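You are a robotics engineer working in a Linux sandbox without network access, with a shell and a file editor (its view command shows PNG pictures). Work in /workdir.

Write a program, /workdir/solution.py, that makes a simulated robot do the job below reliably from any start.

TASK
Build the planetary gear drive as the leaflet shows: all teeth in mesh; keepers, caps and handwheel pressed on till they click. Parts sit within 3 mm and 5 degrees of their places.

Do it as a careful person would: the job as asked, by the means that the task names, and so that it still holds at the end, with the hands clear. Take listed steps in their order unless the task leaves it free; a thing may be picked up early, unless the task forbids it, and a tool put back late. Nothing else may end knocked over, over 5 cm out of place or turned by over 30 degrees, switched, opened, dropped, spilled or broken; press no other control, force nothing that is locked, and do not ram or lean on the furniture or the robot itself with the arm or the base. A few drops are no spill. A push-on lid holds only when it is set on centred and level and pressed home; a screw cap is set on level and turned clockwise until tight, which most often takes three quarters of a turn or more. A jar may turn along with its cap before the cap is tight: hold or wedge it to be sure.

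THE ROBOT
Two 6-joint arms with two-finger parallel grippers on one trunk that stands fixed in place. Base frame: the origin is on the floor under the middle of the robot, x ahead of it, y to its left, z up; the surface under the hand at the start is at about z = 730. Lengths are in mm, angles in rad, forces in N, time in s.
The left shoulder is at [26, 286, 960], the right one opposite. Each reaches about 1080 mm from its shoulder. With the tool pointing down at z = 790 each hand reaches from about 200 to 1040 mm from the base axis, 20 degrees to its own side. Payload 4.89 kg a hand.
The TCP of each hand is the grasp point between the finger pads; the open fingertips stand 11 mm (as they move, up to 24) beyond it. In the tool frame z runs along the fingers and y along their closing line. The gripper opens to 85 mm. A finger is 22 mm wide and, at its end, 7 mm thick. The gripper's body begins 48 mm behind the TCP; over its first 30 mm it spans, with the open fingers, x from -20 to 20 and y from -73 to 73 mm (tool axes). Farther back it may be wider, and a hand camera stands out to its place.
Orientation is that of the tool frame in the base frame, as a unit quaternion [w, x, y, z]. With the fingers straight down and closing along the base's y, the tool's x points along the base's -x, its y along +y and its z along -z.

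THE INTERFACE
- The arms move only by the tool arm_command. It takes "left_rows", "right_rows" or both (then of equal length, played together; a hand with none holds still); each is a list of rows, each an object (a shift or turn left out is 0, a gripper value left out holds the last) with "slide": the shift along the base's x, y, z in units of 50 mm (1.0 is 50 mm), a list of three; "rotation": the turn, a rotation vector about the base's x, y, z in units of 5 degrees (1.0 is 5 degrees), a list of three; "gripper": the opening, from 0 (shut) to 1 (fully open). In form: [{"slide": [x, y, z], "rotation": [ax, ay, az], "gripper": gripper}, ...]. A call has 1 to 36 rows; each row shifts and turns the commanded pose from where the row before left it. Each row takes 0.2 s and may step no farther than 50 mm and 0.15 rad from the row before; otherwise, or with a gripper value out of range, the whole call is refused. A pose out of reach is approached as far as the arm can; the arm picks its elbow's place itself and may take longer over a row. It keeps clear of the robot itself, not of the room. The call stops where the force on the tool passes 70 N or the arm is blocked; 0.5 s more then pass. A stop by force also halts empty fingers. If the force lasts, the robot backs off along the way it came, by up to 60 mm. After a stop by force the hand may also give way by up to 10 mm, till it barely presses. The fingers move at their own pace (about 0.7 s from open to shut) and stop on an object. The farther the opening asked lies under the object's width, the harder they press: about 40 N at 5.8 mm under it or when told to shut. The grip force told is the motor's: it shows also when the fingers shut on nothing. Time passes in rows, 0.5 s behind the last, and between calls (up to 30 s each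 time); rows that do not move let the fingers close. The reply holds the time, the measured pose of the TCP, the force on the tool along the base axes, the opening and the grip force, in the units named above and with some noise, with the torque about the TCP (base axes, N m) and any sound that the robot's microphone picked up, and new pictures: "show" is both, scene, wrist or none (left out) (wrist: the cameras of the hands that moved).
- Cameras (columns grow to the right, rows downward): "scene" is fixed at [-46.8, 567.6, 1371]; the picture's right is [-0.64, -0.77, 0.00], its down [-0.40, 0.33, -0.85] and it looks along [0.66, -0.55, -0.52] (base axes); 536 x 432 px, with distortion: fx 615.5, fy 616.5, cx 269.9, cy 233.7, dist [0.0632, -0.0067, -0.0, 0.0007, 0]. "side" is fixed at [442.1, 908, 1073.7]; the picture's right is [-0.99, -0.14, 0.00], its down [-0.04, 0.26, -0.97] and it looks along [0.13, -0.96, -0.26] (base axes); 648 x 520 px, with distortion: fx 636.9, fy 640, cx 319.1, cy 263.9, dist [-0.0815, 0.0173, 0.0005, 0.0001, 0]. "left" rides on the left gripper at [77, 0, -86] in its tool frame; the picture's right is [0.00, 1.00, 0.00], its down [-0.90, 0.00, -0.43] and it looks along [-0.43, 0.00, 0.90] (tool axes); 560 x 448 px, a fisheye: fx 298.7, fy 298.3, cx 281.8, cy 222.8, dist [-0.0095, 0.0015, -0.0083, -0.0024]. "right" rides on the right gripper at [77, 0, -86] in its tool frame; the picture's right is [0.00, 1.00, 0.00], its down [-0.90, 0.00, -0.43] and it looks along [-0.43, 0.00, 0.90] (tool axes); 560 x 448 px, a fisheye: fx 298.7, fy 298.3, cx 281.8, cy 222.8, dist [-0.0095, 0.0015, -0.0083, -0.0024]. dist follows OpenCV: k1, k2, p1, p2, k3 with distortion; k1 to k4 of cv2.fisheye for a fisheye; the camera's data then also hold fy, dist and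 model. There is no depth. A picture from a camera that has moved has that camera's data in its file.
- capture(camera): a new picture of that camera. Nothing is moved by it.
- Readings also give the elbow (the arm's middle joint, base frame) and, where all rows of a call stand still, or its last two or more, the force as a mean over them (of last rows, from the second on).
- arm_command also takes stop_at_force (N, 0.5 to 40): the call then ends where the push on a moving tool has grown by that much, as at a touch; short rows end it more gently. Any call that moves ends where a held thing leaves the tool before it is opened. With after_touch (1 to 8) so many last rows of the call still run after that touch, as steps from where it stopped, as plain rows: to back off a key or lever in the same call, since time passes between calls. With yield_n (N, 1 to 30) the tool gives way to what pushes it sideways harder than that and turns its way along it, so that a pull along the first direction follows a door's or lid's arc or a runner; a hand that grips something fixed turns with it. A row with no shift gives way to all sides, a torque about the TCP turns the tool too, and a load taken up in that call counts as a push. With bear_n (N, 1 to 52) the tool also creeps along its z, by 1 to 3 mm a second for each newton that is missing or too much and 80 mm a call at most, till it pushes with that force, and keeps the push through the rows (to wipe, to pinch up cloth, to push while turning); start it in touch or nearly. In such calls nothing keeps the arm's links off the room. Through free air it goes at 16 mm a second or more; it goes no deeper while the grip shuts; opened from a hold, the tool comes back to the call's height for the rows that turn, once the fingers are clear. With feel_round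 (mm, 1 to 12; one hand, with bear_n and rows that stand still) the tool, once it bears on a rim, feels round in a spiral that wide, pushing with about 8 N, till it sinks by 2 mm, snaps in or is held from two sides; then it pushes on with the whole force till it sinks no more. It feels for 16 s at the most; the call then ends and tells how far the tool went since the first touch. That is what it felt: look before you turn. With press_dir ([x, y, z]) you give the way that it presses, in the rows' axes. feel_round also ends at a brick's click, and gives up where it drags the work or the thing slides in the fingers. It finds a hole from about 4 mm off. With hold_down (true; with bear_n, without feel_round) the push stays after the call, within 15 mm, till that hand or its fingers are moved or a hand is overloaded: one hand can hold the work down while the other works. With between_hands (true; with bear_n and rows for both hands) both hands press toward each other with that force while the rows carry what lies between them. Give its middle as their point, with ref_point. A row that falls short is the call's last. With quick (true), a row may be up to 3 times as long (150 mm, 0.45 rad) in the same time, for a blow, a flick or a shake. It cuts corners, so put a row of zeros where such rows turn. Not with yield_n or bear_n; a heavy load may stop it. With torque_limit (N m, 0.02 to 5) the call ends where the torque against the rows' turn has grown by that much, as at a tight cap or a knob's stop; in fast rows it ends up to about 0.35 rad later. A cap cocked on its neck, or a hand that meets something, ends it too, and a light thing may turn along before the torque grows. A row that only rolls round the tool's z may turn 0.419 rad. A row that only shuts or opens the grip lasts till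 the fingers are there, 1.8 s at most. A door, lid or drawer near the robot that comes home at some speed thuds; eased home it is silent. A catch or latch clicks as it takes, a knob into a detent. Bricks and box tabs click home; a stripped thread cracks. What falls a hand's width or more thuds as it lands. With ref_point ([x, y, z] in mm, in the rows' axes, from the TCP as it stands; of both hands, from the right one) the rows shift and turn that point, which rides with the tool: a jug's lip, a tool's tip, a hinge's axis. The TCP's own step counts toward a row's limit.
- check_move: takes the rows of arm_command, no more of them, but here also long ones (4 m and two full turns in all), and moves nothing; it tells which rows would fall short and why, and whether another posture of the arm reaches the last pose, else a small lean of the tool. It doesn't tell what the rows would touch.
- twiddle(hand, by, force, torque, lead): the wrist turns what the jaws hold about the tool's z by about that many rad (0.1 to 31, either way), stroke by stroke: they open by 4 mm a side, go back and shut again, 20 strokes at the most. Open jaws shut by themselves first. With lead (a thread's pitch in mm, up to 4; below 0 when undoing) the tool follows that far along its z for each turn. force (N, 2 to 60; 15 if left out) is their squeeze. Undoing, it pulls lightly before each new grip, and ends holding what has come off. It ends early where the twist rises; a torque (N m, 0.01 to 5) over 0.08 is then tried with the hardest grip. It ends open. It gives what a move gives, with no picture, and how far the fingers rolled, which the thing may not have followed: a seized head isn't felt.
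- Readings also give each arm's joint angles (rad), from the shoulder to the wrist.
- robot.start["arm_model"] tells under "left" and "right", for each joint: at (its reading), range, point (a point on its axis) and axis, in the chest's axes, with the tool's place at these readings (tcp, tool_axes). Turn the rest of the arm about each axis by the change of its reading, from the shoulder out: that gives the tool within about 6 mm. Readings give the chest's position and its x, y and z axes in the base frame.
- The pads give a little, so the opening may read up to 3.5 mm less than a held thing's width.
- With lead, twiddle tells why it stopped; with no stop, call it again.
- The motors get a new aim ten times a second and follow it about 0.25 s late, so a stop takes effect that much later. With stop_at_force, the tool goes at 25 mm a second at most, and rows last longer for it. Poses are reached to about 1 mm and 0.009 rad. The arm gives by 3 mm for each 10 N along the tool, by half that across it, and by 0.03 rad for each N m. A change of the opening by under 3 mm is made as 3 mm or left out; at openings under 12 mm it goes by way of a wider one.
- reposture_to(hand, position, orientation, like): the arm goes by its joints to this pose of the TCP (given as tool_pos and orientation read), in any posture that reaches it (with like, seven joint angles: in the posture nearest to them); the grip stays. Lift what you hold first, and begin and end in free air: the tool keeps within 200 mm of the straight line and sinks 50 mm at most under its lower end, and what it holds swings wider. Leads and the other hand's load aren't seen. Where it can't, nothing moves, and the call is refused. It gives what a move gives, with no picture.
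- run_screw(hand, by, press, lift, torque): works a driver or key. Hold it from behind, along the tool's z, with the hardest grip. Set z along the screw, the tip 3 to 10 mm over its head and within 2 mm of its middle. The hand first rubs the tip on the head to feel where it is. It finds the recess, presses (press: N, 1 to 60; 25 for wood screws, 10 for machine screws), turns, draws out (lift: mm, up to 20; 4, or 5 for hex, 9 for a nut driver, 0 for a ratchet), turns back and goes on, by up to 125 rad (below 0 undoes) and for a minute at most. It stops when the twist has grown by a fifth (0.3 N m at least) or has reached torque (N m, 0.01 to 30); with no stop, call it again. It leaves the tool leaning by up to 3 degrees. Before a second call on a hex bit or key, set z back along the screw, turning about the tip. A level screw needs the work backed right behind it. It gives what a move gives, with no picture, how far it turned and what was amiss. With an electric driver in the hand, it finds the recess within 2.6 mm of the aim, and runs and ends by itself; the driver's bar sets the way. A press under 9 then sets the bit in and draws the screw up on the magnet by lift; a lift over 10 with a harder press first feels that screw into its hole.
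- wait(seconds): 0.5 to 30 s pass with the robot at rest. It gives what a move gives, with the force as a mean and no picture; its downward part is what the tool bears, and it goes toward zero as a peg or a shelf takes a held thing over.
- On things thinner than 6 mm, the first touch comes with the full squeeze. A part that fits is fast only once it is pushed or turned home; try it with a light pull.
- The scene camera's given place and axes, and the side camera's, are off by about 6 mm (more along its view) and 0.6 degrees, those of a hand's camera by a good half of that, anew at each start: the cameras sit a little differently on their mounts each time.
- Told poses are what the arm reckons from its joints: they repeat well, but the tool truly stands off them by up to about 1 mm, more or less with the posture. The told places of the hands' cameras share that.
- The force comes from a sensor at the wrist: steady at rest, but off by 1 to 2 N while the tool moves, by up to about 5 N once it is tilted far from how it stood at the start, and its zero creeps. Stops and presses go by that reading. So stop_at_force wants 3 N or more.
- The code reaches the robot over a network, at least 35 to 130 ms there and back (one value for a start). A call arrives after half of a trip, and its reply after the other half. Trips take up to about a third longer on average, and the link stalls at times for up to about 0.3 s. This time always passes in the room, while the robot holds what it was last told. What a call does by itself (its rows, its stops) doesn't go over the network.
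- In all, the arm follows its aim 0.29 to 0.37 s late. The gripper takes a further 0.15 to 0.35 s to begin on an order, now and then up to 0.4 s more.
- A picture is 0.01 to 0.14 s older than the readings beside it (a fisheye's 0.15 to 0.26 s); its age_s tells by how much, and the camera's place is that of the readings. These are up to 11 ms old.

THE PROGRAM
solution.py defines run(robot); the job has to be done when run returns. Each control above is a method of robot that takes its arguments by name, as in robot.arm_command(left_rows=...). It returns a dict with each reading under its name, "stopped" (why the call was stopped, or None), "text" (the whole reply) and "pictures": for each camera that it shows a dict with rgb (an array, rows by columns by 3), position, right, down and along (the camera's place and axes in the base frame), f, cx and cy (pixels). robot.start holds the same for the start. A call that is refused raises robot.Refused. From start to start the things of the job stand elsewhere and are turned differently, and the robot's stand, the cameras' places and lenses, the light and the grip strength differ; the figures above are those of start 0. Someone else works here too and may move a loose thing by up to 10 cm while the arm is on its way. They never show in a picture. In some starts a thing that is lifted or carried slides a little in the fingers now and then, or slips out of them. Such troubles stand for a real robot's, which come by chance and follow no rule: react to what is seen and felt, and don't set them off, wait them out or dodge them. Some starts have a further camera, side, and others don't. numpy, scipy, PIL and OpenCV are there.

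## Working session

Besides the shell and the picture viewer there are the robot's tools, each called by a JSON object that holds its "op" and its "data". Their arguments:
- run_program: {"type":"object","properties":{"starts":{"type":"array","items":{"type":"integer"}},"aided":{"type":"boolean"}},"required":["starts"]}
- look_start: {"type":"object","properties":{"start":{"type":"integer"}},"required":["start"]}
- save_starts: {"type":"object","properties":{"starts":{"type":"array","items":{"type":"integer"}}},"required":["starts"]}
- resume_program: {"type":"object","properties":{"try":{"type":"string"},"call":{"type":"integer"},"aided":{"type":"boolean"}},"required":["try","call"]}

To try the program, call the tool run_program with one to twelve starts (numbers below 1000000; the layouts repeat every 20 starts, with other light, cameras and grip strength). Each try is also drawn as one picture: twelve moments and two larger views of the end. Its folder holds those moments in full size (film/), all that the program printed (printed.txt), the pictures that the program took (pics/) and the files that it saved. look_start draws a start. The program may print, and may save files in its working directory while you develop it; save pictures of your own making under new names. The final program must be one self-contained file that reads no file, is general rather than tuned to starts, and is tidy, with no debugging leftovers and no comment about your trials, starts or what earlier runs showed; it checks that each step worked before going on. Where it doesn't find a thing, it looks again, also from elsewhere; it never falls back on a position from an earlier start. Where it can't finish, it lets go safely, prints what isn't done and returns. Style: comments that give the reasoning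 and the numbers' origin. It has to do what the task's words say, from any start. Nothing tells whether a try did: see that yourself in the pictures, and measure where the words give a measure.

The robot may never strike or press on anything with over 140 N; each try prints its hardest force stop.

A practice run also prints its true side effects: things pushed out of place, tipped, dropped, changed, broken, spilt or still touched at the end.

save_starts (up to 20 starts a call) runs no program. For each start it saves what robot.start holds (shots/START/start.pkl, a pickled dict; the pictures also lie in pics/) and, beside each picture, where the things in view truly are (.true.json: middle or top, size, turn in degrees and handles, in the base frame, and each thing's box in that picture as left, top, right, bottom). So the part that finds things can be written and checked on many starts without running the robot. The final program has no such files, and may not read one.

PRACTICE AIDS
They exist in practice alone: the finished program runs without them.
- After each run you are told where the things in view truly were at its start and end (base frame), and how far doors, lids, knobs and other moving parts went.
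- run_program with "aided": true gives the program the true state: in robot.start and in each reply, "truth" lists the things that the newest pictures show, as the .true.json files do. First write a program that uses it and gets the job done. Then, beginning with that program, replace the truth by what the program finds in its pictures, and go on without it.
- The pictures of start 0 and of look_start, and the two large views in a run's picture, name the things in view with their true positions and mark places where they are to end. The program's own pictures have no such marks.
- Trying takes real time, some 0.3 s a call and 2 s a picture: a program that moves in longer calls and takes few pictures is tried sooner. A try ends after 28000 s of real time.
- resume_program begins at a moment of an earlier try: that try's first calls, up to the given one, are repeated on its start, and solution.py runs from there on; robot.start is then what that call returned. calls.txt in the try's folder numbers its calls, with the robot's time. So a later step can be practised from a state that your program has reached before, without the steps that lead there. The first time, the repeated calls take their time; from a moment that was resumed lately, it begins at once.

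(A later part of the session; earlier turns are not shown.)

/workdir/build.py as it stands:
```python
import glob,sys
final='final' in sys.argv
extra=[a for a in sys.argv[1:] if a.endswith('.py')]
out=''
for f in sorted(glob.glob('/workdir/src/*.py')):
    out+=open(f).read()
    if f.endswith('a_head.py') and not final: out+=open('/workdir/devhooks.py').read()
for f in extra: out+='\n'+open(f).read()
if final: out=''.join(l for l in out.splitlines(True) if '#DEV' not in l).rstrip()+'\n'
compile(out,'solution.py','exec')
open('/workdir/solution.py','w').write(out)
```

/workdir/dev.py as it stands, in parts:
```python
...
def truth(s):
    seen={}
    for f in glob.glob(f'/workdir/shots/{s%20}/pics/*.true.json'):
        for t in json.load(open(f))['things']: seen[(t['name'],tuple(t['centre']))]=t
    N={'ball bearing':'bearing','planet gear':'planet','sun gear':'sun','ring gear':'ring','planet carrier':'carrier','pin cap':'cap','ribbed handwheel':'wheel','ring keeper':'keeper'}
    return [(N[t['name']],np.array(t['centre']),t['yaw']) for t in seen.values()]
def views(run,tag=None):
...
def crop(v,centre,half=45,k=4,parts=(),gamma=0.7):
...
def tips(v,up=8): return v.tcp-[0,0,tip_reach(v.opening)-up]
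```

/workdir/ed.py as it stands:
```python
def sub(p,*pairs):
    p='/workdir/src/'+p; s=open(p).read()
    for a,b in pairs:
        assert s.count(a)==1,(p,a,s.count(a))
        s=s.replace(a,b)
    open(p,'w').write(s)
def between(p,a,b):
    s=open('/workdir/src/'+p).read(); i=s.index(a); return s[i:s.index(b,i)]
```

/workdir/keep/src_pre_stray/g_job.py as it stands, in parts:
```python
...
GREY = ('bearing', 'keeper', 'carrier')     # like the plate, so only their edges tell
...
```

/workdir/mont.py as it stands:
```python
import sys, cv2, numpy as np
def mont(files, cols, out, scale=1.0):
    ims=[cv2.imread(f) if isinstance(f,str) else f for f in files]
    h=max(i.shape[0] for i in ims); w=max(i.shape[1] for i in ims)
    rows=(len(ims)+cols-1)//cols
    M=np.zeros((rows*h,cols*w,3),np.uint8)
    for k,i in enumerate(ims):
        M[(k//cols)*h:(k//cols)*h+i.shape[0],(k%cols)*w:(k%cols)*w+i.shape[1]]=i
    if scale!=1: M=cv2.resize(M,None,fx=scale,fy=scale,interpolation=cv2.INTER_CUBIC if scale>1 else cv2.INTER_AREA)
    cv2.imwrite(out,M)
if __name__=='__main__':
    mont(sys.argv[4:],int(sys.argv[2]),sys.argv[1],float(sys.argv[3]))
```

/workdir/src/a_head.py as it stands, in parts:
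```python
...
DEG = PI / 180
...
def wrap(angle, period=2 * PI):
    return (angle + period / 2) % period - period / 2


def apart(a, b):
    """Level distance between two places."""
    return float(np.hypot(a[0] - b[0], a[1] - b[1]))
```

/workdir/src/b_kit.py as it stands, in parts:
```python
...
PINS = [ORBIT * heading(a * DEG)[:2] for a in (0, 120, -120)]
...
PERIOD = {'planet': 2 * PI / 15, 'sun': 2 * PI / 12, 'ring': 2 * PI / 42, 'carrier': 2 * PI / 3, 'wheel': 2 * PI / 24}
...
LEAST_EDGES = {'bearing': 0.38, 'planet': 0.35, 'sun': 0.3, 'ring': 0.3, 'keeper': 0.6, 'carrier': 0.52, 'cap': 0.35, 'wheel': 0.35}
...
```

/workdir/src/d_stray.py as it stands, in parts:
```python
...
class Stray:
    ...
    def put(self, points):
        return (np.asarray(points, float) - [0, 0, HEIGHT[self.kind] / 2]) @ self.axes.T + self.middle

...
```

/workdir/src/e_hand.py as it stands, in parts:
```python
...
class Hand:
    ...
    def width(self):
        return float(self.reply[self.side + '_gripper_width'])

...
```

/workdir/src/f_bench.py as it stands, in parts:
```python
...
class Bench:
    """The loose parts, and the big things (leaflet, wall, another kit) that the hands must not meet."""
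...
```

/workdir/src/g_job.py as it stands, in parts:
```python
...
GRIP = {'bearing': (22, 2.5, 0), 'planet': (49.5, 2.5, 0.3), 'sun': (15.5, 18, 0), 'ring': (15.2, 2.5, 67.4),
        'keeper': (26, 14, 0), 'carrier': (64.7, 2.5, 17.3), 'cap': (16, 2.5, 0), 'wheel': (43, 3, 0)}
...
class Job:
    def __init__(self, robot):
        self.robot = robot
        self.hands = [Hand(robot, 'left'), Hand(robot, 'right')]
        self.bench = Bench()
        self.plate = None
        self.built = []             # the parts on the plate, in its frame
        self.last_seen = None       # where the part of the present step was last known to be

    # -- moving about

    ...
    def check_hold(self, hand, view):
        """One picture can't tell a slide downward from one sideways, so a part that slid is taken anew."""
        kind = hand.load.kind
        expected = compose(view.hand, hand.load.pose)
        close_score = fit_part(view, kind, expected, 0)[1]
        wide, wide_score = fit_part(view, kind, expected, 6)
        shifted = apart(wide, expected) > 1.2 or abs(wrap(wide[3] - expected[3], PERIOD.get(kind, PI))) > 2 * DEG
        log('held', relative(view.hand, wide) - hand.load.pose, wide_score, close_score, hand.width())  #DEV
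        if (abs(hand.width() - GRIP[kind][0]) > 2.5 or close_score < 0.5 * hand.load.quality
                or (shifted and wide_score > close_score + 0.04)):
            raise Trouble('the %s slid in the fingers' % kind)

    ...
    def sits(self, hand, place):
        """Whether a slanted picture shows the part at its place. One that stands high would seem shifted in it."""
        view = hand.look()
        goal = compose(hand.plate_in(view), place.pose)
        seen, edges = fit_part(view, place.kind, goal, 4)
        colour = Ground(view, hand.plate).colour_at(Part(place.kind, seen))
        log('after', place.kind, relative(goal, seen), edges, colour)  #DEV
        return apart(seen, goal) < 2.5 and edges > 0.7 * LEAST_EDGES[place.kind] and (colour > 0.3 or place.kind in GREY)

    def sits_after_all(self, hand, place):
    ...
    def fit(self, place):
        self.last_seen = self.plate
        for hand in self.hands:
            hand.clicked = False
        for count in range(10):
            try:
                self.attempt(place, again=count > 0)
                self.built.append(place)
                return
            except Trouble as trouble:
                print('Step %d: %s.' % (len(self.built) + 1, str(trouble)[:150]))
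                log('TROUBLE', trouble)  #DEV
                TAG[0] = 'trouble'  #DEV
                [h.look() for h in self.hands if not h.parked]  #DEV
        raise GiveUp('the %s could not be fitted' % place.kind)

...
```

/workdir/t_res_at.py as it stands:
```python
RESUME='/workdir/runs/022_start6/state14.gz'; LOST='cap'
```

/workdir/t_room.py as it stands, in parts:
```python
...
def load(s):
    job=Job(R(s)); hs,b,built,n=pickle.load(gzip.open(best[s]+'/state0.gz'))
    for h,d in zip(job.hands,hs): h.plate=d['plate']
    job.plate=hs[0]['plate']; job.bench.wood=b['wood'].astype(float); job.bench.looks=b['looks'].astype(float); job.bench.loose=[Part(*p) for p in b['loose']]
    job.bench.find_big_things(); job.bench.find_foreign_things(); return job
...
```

```bash
cd /workdir && python3 - <<'E'
import glob,re,numpy as np
rows=[]
for f in sorted(glob.glob('runs/0*/trace.txt')):
    if f<'runs/012': continue
    L=[l for l in open(f) if l.startswith('#')]; kind=q=None
    for i,l in enumerate(L):
        if l.startswith('# grip '): kind=l.split()[2]
        if l.startswith('# gripped'): q=float(l.split()[-1])
        if l.startswith('# held'):
            n=[float(x) for x in re.findall(r'-?\d+\.?\d*',l)]
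            rows.append((f[5:-10],kind,q,n,i+1<len(L) and 'slid' in L[i+1]))
for k in sorted({r[1] for r in rows}):
    ok=np.array([r[3][5]/r[2] for r in rows if r[1]==k and not r[4]]); ab=np.array([r[3][5] for r in rows if r[1]==k and not r[4]])
    print(k,len(ok),'ratio',np.sort(ok)[:4].round(2),np.median(ok).round(2),'abs',np.sort(ab)[:3],'max shift',max(np.hypot(*r[3][:2]) for r in rows if r[1]==k and not r[4]).round(2))
for r in rows:
    if r[4] and '023' not in r[0]: print(r[:4])
E
python3 - <<'E'
import os; os.chdir('/workdir')
import sys; sys.path.insert(0,'/workdir')
from dev import *
V=views('023_start6'); H=[v for v in V if v.info['tag']=='held']; G=[v for v in V if v.info['tag']=='gripped']
ims=[crop(v,tips(v),half=45,k=4) for v in (G[0],H[0],H[-2])]
cv2.imwrite('v/a.png',np.hstack(ims))
E
```

```text
bearing 112 ratio [0.81 0.84 0.87 0.89] 1.06 abs [0.37 0.4  0.4 ] max shift 0.4
cap 78 ratio [0.5  0.51 0.53 0.59] 0.82 abs [0.23 0.23 0.24] max shift 0.65
carrier 26 ratio [0.75 0.9  0.9  0.9 ] 0.97 abs [0.45 0.49 0.51] max shift 0.27
keeper 53 ratio [0.57 0.58 0.63 0.64] 0.8 abs [0.32 0.35 0.36] max shift 0.55
planet 81 ratio [0.67 0.69 0.69 0.73] 0.87 abs [0.34 0.34 0.35] max shift 0.67
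ring 27 ratio [0.91 0.91 0.91 0.92] 0.95 abs [0.45 0.49 0.5 ] max shift 0.8
sun 27 ratio [0.67 0.7  0.7  0.71] 0.8 abs [0.28 0.29 0.29] max shift 2.16
wheel 35 ratio [0.83 0.84 0.86 0.86] 0.93 abs [0.37 0.38 0.42] max shift 0.35
('012_start3', 'bearing', 0.54, [-2.07, 0.15, 0.0, 0.0, 0.51, 0.28, 22.0])
('012_start7', 'planet', 0.47, [7.53, -0.13, 0.0, -0.05, 0.44, 0.14, 49.3])
('012_start7', 'cap', 0.49, [-6.42, -0.42, 0.0, 0.0, 0.3, 0.29, 15.8])
('012_start9', 'cap', 0.5, [0.93, 0.05, 0.0, 0.0, 0.55, 0.55, 16.0])
('013_start17', 'sun', 0.44, [0.06, 0.38, 0.0, -0.12, 0.39, 0.26, 16.0])
('021_start1', 'ring', 0.57, [-3.39, 0.72, 0.0, -0.01, 0.22, 0.13, 15.7])
('022_start1', 'bearing', 0.48, [-2.24, 0.0, 0.0, 0.0, 0.48, 0.3, 21.9])
('022_start1', 'cap', 0.43, [-1.8, 0.35, 0.0, 0.0, 0.24, 0.2, 15.9])
```

View /workdir/v/a.png

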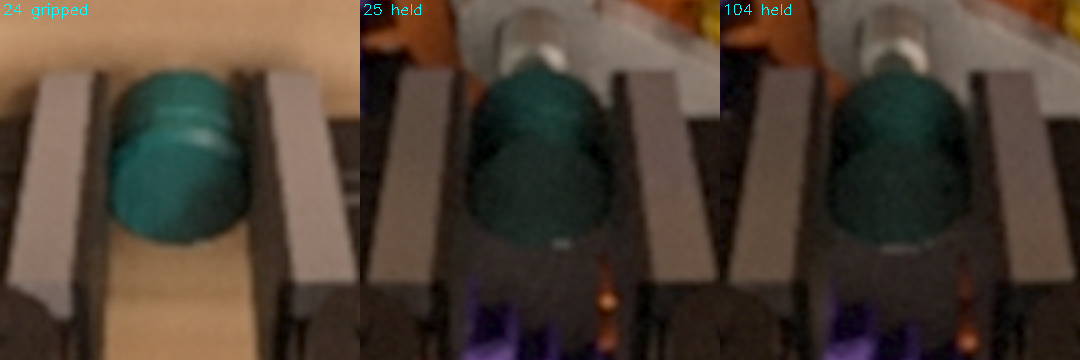

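```bash
cd /workdir && python3 - <<'E'
import glob,re,numpy as np
from dev import *
H={};A={}
for f in sorted(glob.glob('runs/0*/trace.txt')):
    if f<'runs/013': continue
    L=[l for l in open(f) if l.startswith('#')]
    for i,l in enumerate(L):
        n=[float(x) for x in re.findall(r'-?\d+\.?\d*',l)]
        if l.startswith('# hover'): H.setdefault(l.split()[2],[]).append((n[-1],np.hypot(n[4],n[5])))
        if l.startswith('# after') and 'TROUBLE' not in L[i-1]: A.setdefault(l.split()[2],[]).append((np.hypot(n[0],n[1]),abs(np.degrees(n[3])),n[4],n[5]))
for k in H:
    h=np.array(H[k]); a=np.array(A[k])
    print(k,'hover thr %.2f'%(0.8*LEAST_EDGES[k]),np.sort(h[:,0])[:3],np.sort(h[:,1])[-3:],'| after off',np.sort(a[:,0])[-2:],'yaw',np.sort(a[:,1])[-2:].round(1),'edges thr %.2f'%(0.7*LEAST_EDGES[k]),np.sort(a[:,2])[:3],'col',np.sort(a[:,3])[:3])
for run in ('021_start1','022_start1','022_start6'):
    prev={}; out=[]
    for v in views(run):
        for t in v.info['truth'] or []:
            if t['name']=='planet gear' and t['centre'][2]==744 and v.info['plate'] is not None:
                d=[apart(t['centre'],put([*p,0],v.info['plate'])) for p in PINS]
                if min(d)<2.5:
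                    k=int(np.argmin(d))
                    if k not in prev or abs(wrap(t['yaw']-prev[k],360))>=2: out.append('%d:p%d=%d'%(v.info['n'],k,t['yaw'])); prev[k]=t['yaw']
    print(run,out)
E
```

```text
bearing hover thr 0.30 [0.07 0.08 0.45] [1.06 5.54 5.54] | after off [0.77 0.8 ] yaw [0. 0.] edges thr 0.27 [0.4  0.41 0.42] col [0.99 0.99 1.  ]
planet hover thr 0.28 [0.5  0.52 0.53] [0.66 0.75 0.84] | after off [1.01 1.2 ] yaw [1.7 2.3] edges thr 0.24 [0.49 0.5  0.51] col [0.66 0.66 0.69]
sun hover thr 0.24 [0.38 0.39 0.39] [0.65 0.85 0.95] | after off [0.86 0.98] yaw [2.3 2.3] edges thr 0.21 [0.36 0.39 0.41] col [0.68 0.7  0.7 ]
ring hover thr 0.24 [0.05 0.55 0.55] [0.59 0.73 5.05] | after off [1.23 1.41] yaw [0.6 0.6] edges thr 0.21 [0.58 0.59 0.59] col [0.9  0.92 0.92]
keeper hover thr 0.48 [0.59 0.59 0.61] [0.52 0.7  0.71] | after off [0.5 0.5] yaw [0. 0.] edges thr 0.42 [0.71 0.73 0.73] col [0.19 0.24 0.25]
carrier hover thr 0.42 [0.6  0.64 0.64] [0.51 0.54 0.59] | after off [1.09 1.09] yaw [0.6 0.6] edges thr 0.36 [0.44 0.47 0.51] col [0.31 0.38 0.41]
cap hover thr 0.28 [0.08 0.51 0.52] [1.03 1.05 6.16] | after off [0.67 0.73] yaw [0. 0.] edges thr 0.24 [0.38 0.39 0.4 ] col [0.96 0.97 0.98]
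wheel hover thr 0.28 [0.44 0.46 0.52] [0.5  0.74 0.98] | after off [0.85 0.91] yaw [1.7 1.7] edges thr 0.24 [0.35 0.35 0.4 ] col [0.91 0.92 0.93]
021_start1 ['118:p0=0', '139:p1=96', '172:p2=-72', '176:p1=94', '176:p2=-70', '243:p1=96', '255:p2=-72']
022_start1 ['61:p0=47', '66:p1=169', '71:p2=121', '187:p1=161', '202:p2=118', '202:p0=43', '319:p1=163']
022_start6 ['50:p0=72', '55:p1=-120', '60:p2=-120', '313:p0=70', '327:p0=67', '327:p1=-122', '335:p2=-122']
```

```bash
cd /workdir && cat > p1.py <<'E'
from ed import *
sub('g_job.py',
('''        if (abs(hand.width() - GRIP[kind][0]) > 2.5 or close_score < 0.5 * hand.load.quality
                or (shifted and wide_score > close_score + 0.04)):
            raise''','''        # In shade over the dark plate, a part's edges can be less than half as clear as on the table.
        slid = close_score < 0.3 * hand.load.quality or (shifted and wide_score > close_score + 0.04)
        # If it seems to slide time after time, the picture is at fault, and feel has to do.
        self.slides += slid
        if abs(hand.width() - GRIP[kind][0]) > 2.5 or (slid and self.slides < 3):
            raise'''),
('''        self.last_seen = None       # where the part of the present step was last known to be
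''','''        self.last_seen = None       # where the part of the present step was last known to be
        self.slides = 0             # how often it was seen to slide in the fingers
'''),
('''        self.last_seen = self.plate
''','''        self.last_seen, self.slides = self.plate, 0
'''),
('''        return apart(seen, goal) < 2.5 and edges > 0.7 * LEAST_EDGES[place.kind] and (colour > 0.3 or place.kind in GREY)
''','''        # The planets' teeth have to stand right for the sun and the ring; those show their mesh by going down.
        askew = place.kind == 'planet' and abs(wrap(seen[3] - goal[3], PERIOD['planet'])) > 4 * DEG
        return (apart(seen, goal) < 2.5 and not askew and edges > 0.7 * LEAST_EDGES[place.kind]
                and (colour > 0.3 or place.kind in GREY))
'''))
E
python3 p1.py; cat > t_virt.py <<'E'
_fbt = Bench.find_big_things
def _virt(self):
    _fbt(self)
    self.ends = (self.ends[0] + 110, self.ends[1])
    self.rise = np.roll(self.rise, -9, 0)
Bench.find_big_things = _virt
E
python3 build.py t_virt.py
```

```text
(no output)
```

{"op": "run_program", "data": {"starts": [6,10], "aided": true}}

```text
start 6: the program ran to its end; ended at 715 s after 360 calls; force stops 0; side effects: none; picture: runs/024_start6/film.png
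truly, at the start (base frame, mm): ball bearing middle [465.0, -126.0, 735.0], turned 116.0 degrees; ball bearing middle [577.0, -356.0, 735.0], turned -91.0 degrees; ball bearing middle [778.0, -314.0, 735.0], turned 62.0 degrees; ball bearing middle [595.0, -272.0, 735.0], turned 23.0 degrees; planet gear middle [733.0, 353.0, 736.0], turned 67.0 degrees; planet gear middle [649.0, 392.0, 736.0], turned -107.0 degrees; planet gear middle [551.0, 223.0, 736.0], turned -103.0 degrees; sun gear middle [462.0, -64.0, 747.0], turned 145.0 degrees; ring gear middle [766.0, 225.0, 736.0], turned -90.0 degrees; planet carrier middle [691.0, -312.0, 735.0], turned 20.0 degrees; pin cap middle [434.0, 22.0, 736.0], turned 132.0 degrees; pin cap middle [784.0, 16.0, 736.0], turned 124.0 degrees; pin cap middle [735.0, -149.0, 736.0], turned 156.0 degrees; ribbed handwheel middle [625.0, -433.0, 738.0], turned 48.0 degrees; ring keeper middle [492.0, 15.0, 740.0], turned 25.0 degrees; ring keeper middle [762.0, 117.0, 740.0], turned -87.0 degrees
truly, at the end (base frame, mm): ball bearing middle [626.0, 10.0, 743.0], turned 116.0 degrees; ball bearing middle [540.0, -380.0, 735.0], turned -92.0 degrees; ball bearing middle [778.0, -314.0, 735.0], turned 62.0 degrees; ball bearing middle [666.0, 10.0, 743.0], turned 23.0 degrees; planet gear middle [733.0, 353.0, 736.0], turned 67.0 degrees; planet gear middle [649.0, 392.0, 736.0], turned -107.0 degrees; planet gear middle [551.0, 223.0, 736.0], turned -103.0 degrees; sun gear middle [462.0, -64.0, 747.0], turned 145.0 degrees; ring gear middle [766.0, 225.0, 736.0], turned -90.0 degrees; planet carrier middle [691.0, -312.0, 735.0], turned 20.0 degrees; pin cap middle [434.0, 22.0, 736.0], turned 132.0 degrees; pin cap middle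 [784.0, 16.0, 736.0], turned 124.0 degrees; pin cap middle [735.0, -149.0, 736.0], turned 156.0 degrees; ribbed handwheel middle [625.0, -433.0, 738.0], turned 48.0 degrees; ring keeper middle [492.0, 15.0, 740.0], turned 25.0 degrees; ring keeper middle [762.0, 117.0, 740.0], turned -87.0 degrees
Step 3: the fingers closed to 12 mm on the bearing.
Step 3: the bearing first had to be fetched with the hand leaning.
Step 3: the bearing first had to be fetched with the hand leaning.
Step 3: the bearing first had to be fetched with the hand leaning.
Step 3: the bearing first had to be fetched with the hand leaning.
Step 3: the bearing first had to be fetched with the hand leaning.
Step 3: the bearing first had to be fetched with the hand leaning.
Step 3: the bearing first had to be fetched with the hand leaning.
Step 3: the bearing first had to be fetched with the hand leaning.
Step 3: the bearing first had to be fetched with the hand leaning.
Stopped: the bearing could not be fitted. Not fitted: bearing, bearing, planet, planet, planet, sun, ring, keeper, keeper, carrier, cap, cap, cap, wheel.

start 10: the program ran to its end; ended at 928 s after 493 calls; force stops 0; side effects: none; picture: runs/024_start10/film.png
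truly, at the start (base frame, mm): ball bearing middle [883.0, -69.0, 735.0], turned -127.0 degrees; ball bearing middle [480.0, -333.0, 735.0], turned -142.0 degrees; ball bearing middle [481.0, -75.0, 735.0], turned 17.0 degrees; ball bearing middle [671.0, -343.0, 735.0], turned 36.0 degrees; planet gear middle [695.0, 235.0, 736.0], turned 146.0 degrees; planet gear middle [595.0, 39.0, 736.0], turned -143.0 degrees; planet gear middle [682.0, 99.0, 736.0], turned -156.0 degrees; sun gear middle [886.0, -147.0, 747.0], turned -158.0 degrees; ring gear middle [866.0, 125.0, 736.0], turned -90.0 degrees; planet carrier middle [824.0, -266.0, 735.0], turned 1.0 degrees; pin cap middle [902.0, -244.0, 736.0], turned 51.0 degrees; pin cap middle [572.0, -498.0, 736.0], turned 77.0 degrees; pin cap middle [631.0, -434.0, 736.0], turned -35.0 degrees; ribbed handwheel middle [761.0, -491.0, 738.0], turned 14.0 degrees; ring keeper middle [752.0, 55.0, 740.0], turned 99.0 degrees; ring keeper middle [923.0, -338.0, 740.0], turned 140.0 degrees
truly, at the end (base frame, mm): ball bearing middle [706.0, -125.0, 743.0], turned -117.0 degrees; ball bearing middle [726.0, -90.0, 743.0], turned -142.0 degrees; ball bearing middle [705.0, -55.0, 743.0], turned 8.0 degrees; ball bearing middle [766.0, -90.0, 743.0], turned 35.0 degrees; planet gear middle [705.0, -125.0, 744.0], turned 168.0 degrees; planet gear middle [766.0, -90.0, 744.0], turned -145.0 degrees; planet gear middle [705.0, -55.0, 744.0], turned -168.0 degrees; sun gear middle [726.0, -90.0, 755.0], turned -149.0 degrees; ring gear middle [725.0, -90.0, 744.0], turned -60.0 degrees; planet carrier middle [721.0, -81.0, 754.0], turned 30.0 degrees; pin cap middle [766.0, -90.0, 767.0], turned 145.0 degrees; pin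 cap middle [705.0, -125.0, 767.0], turned 125.0 degrees; pin cap middle [705.0, -55.0, 767.0], turned 32.0 degrees; ribbed handwheel middle [726.0, -90.0, 770.0], turned 59.0 degrees; ring keeper middle [726.0, -7.0, 749.0], turned 99.0 degrees; ring keeper middle [726.0, -173.0, 749.0], turned 169.0 degrees
Step 3: the right arm: stopped in row 4 (right hand): the held thing left the tool; the commanded pose is now the measured one.
Step 11: the keeper first had to be fetched with the hand leaning.
Step 13: the cap first had to be fetched with the hand leaning.
Step 14: the cap first had to be fetched with the hand leaning.
Step 15: the cap first had to be fetched with the hand leaning.
Step 16: the wheel first had to be fetched with the hand leaning.
The drive is built.
```

```bash
cd /workdir && grep -E "^# " runs/024_start6/trace.txt | sed -n '/STEP 2 /,$p' | sed 's/  */ /g' | cut -c3-150 | head -22;  grep -E "^# (stray grip|spot|set down)" runs/024_start10/trace.txt | sed 's/  */ /g' | cut -c3-120; python3 - <<'E'
from dev import *
V=views('024_start6'); G=[v for v in V if v.info['tag']=='gripped']; n=G[2].info['n']
ims=[crop(v,c,half=50,k=3) for v,c in ((V[n-2],(577,-356,740)),(V[n-1],(577,-356,740)),(V[n],tips(V[n])),(V[n+1],tips(V[n+1])))]
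for v in V[n-2:n+3]: print(v.info['n'],v.info['tag'],v.tcp.round(1),[(t['centre'],t['tilt']) for t in v.info['truth'] if t['name']=='ball bearing'])
cv2.imwrite('v/a.png',np.hstack(ims))
E
```

```text
STEP 2 after call 95
grip bearing 1 [ 577.04 -354.96 756.7 0. ] merit -21.98
stray grip [ 578.08 -350.1 758.04] [ 78. -15. -15.] 22 6.0 cost 2.06 room 50.0
TROUBLE the fingers closed to 12 mm on the bearing
after bearing [4.39 1.42 0. 0. ] 0.13 0.36
blobs [ 536.62 -355.69] [([532.0, -412.0], 1.0), ([422.0, -64.0], 0.67), ([432.0, -111.0], 0.57), ([423.0, -81.0], 0.55), ([434.0, -95.0], 0.51), ([
stray bearing [ 532. -411.72 734.98] axis [0.01 0.04 1. ] [0.47 0.32]
grip bearing 1 [ 532.26 -411. 756.7 0. ] merit -41.95
stray grip [ 535.22 -401.87 758.12] [ 72. -30. -30.] 22 6.0 cost 2.83 room 50.0
spot [ 540. -380. 730.] 39.55
set down [ 540.03 -380.15 735.01] [-0.1 1.2 -0.6]
TROUBLE the bearing first had to be fetched with the hand leaning
after bearing [4.6 1. 0. 0. ] 0.12 0.4
blobs [ 500.03 -380.15] [([539.0, -380.0], 1.0), ([379.0, -69.0], 0.38), ([620.0, -84.0], 0.31)]
stray bearing [ 539.58 -380.02 736.03] axis [0.02 0.04 1. ] [0.47 0.25]
grip bearing 1 [ 540.06 -380.1 756.7 0. ] merit -30.84
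stray grip [ 546.48 -372.97 758.12] [ 48. -30. -30.] 22 6.0 cost 2.73 room 50.0
spot [ 540. -380. 730.] 39.81
set down [ 540.12 -380.03 735.31] [ 0. 1.2 -1.2]
TROUBLE the bearing first had to be fetched with the hand leaning
after bearing [ 3.75 -1.26 0. 0. ] 0.12 0.4
blobs [ 500.12 -380.03] [([541.0, -381.0], 1.0), ([380.0, -70.0], 0.42), ([630.0, -82.0], 0.32)]
stray grip [ 922.17 -339.74 766.01] [60. 0. 0.] 26 6.0 cost 1.22 room 50.0
spot [ 720. -340. 730.] 35.96
set down [ 720.15 -339.97 740.09] [0.2 0.9 0.3]
stray grip [ 894.04 -243.37 757.89] [0. 0. 0.] 16 6.0 cost 3.01 room 50.0
spot [ 720. -260. 730.] 36.5
set down [ 719.97 -260.03 736.5 ] [0.6 0.6 0.9]
stray grip [ 635.63 -431.7 758.23] [ 24. -15. -15.] 16 6.0 cost 1.65 room 50.0
spot [ 640. -420. 730.] 39.75
set down [ 640.06 -419.98 736.76] [1.8 1.5 1.5]
stray grip [ 578.91 -491.39 758.29] [ 42. -30. -30.] 16 6.0 cost 2.5 room 50.0
spot [ 580. -420. 730.] 38.57
set down [ 580.18 -420.15 737. ] [2.9 2.2 1.1]
stray grip [ 767.66 -485.53 756.98] [ 42.81 -30. -30. ] 43 6.0 cost 2.23 room 50.0
spot [ 720. -420. 730.] 38.38
set down [ 720. -420.2 738.21] [2.4 2.5 1.3]Traceback (most recent call last):
  File "<stdin>", line 2, in <module>
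IndexError: list index out of range
```

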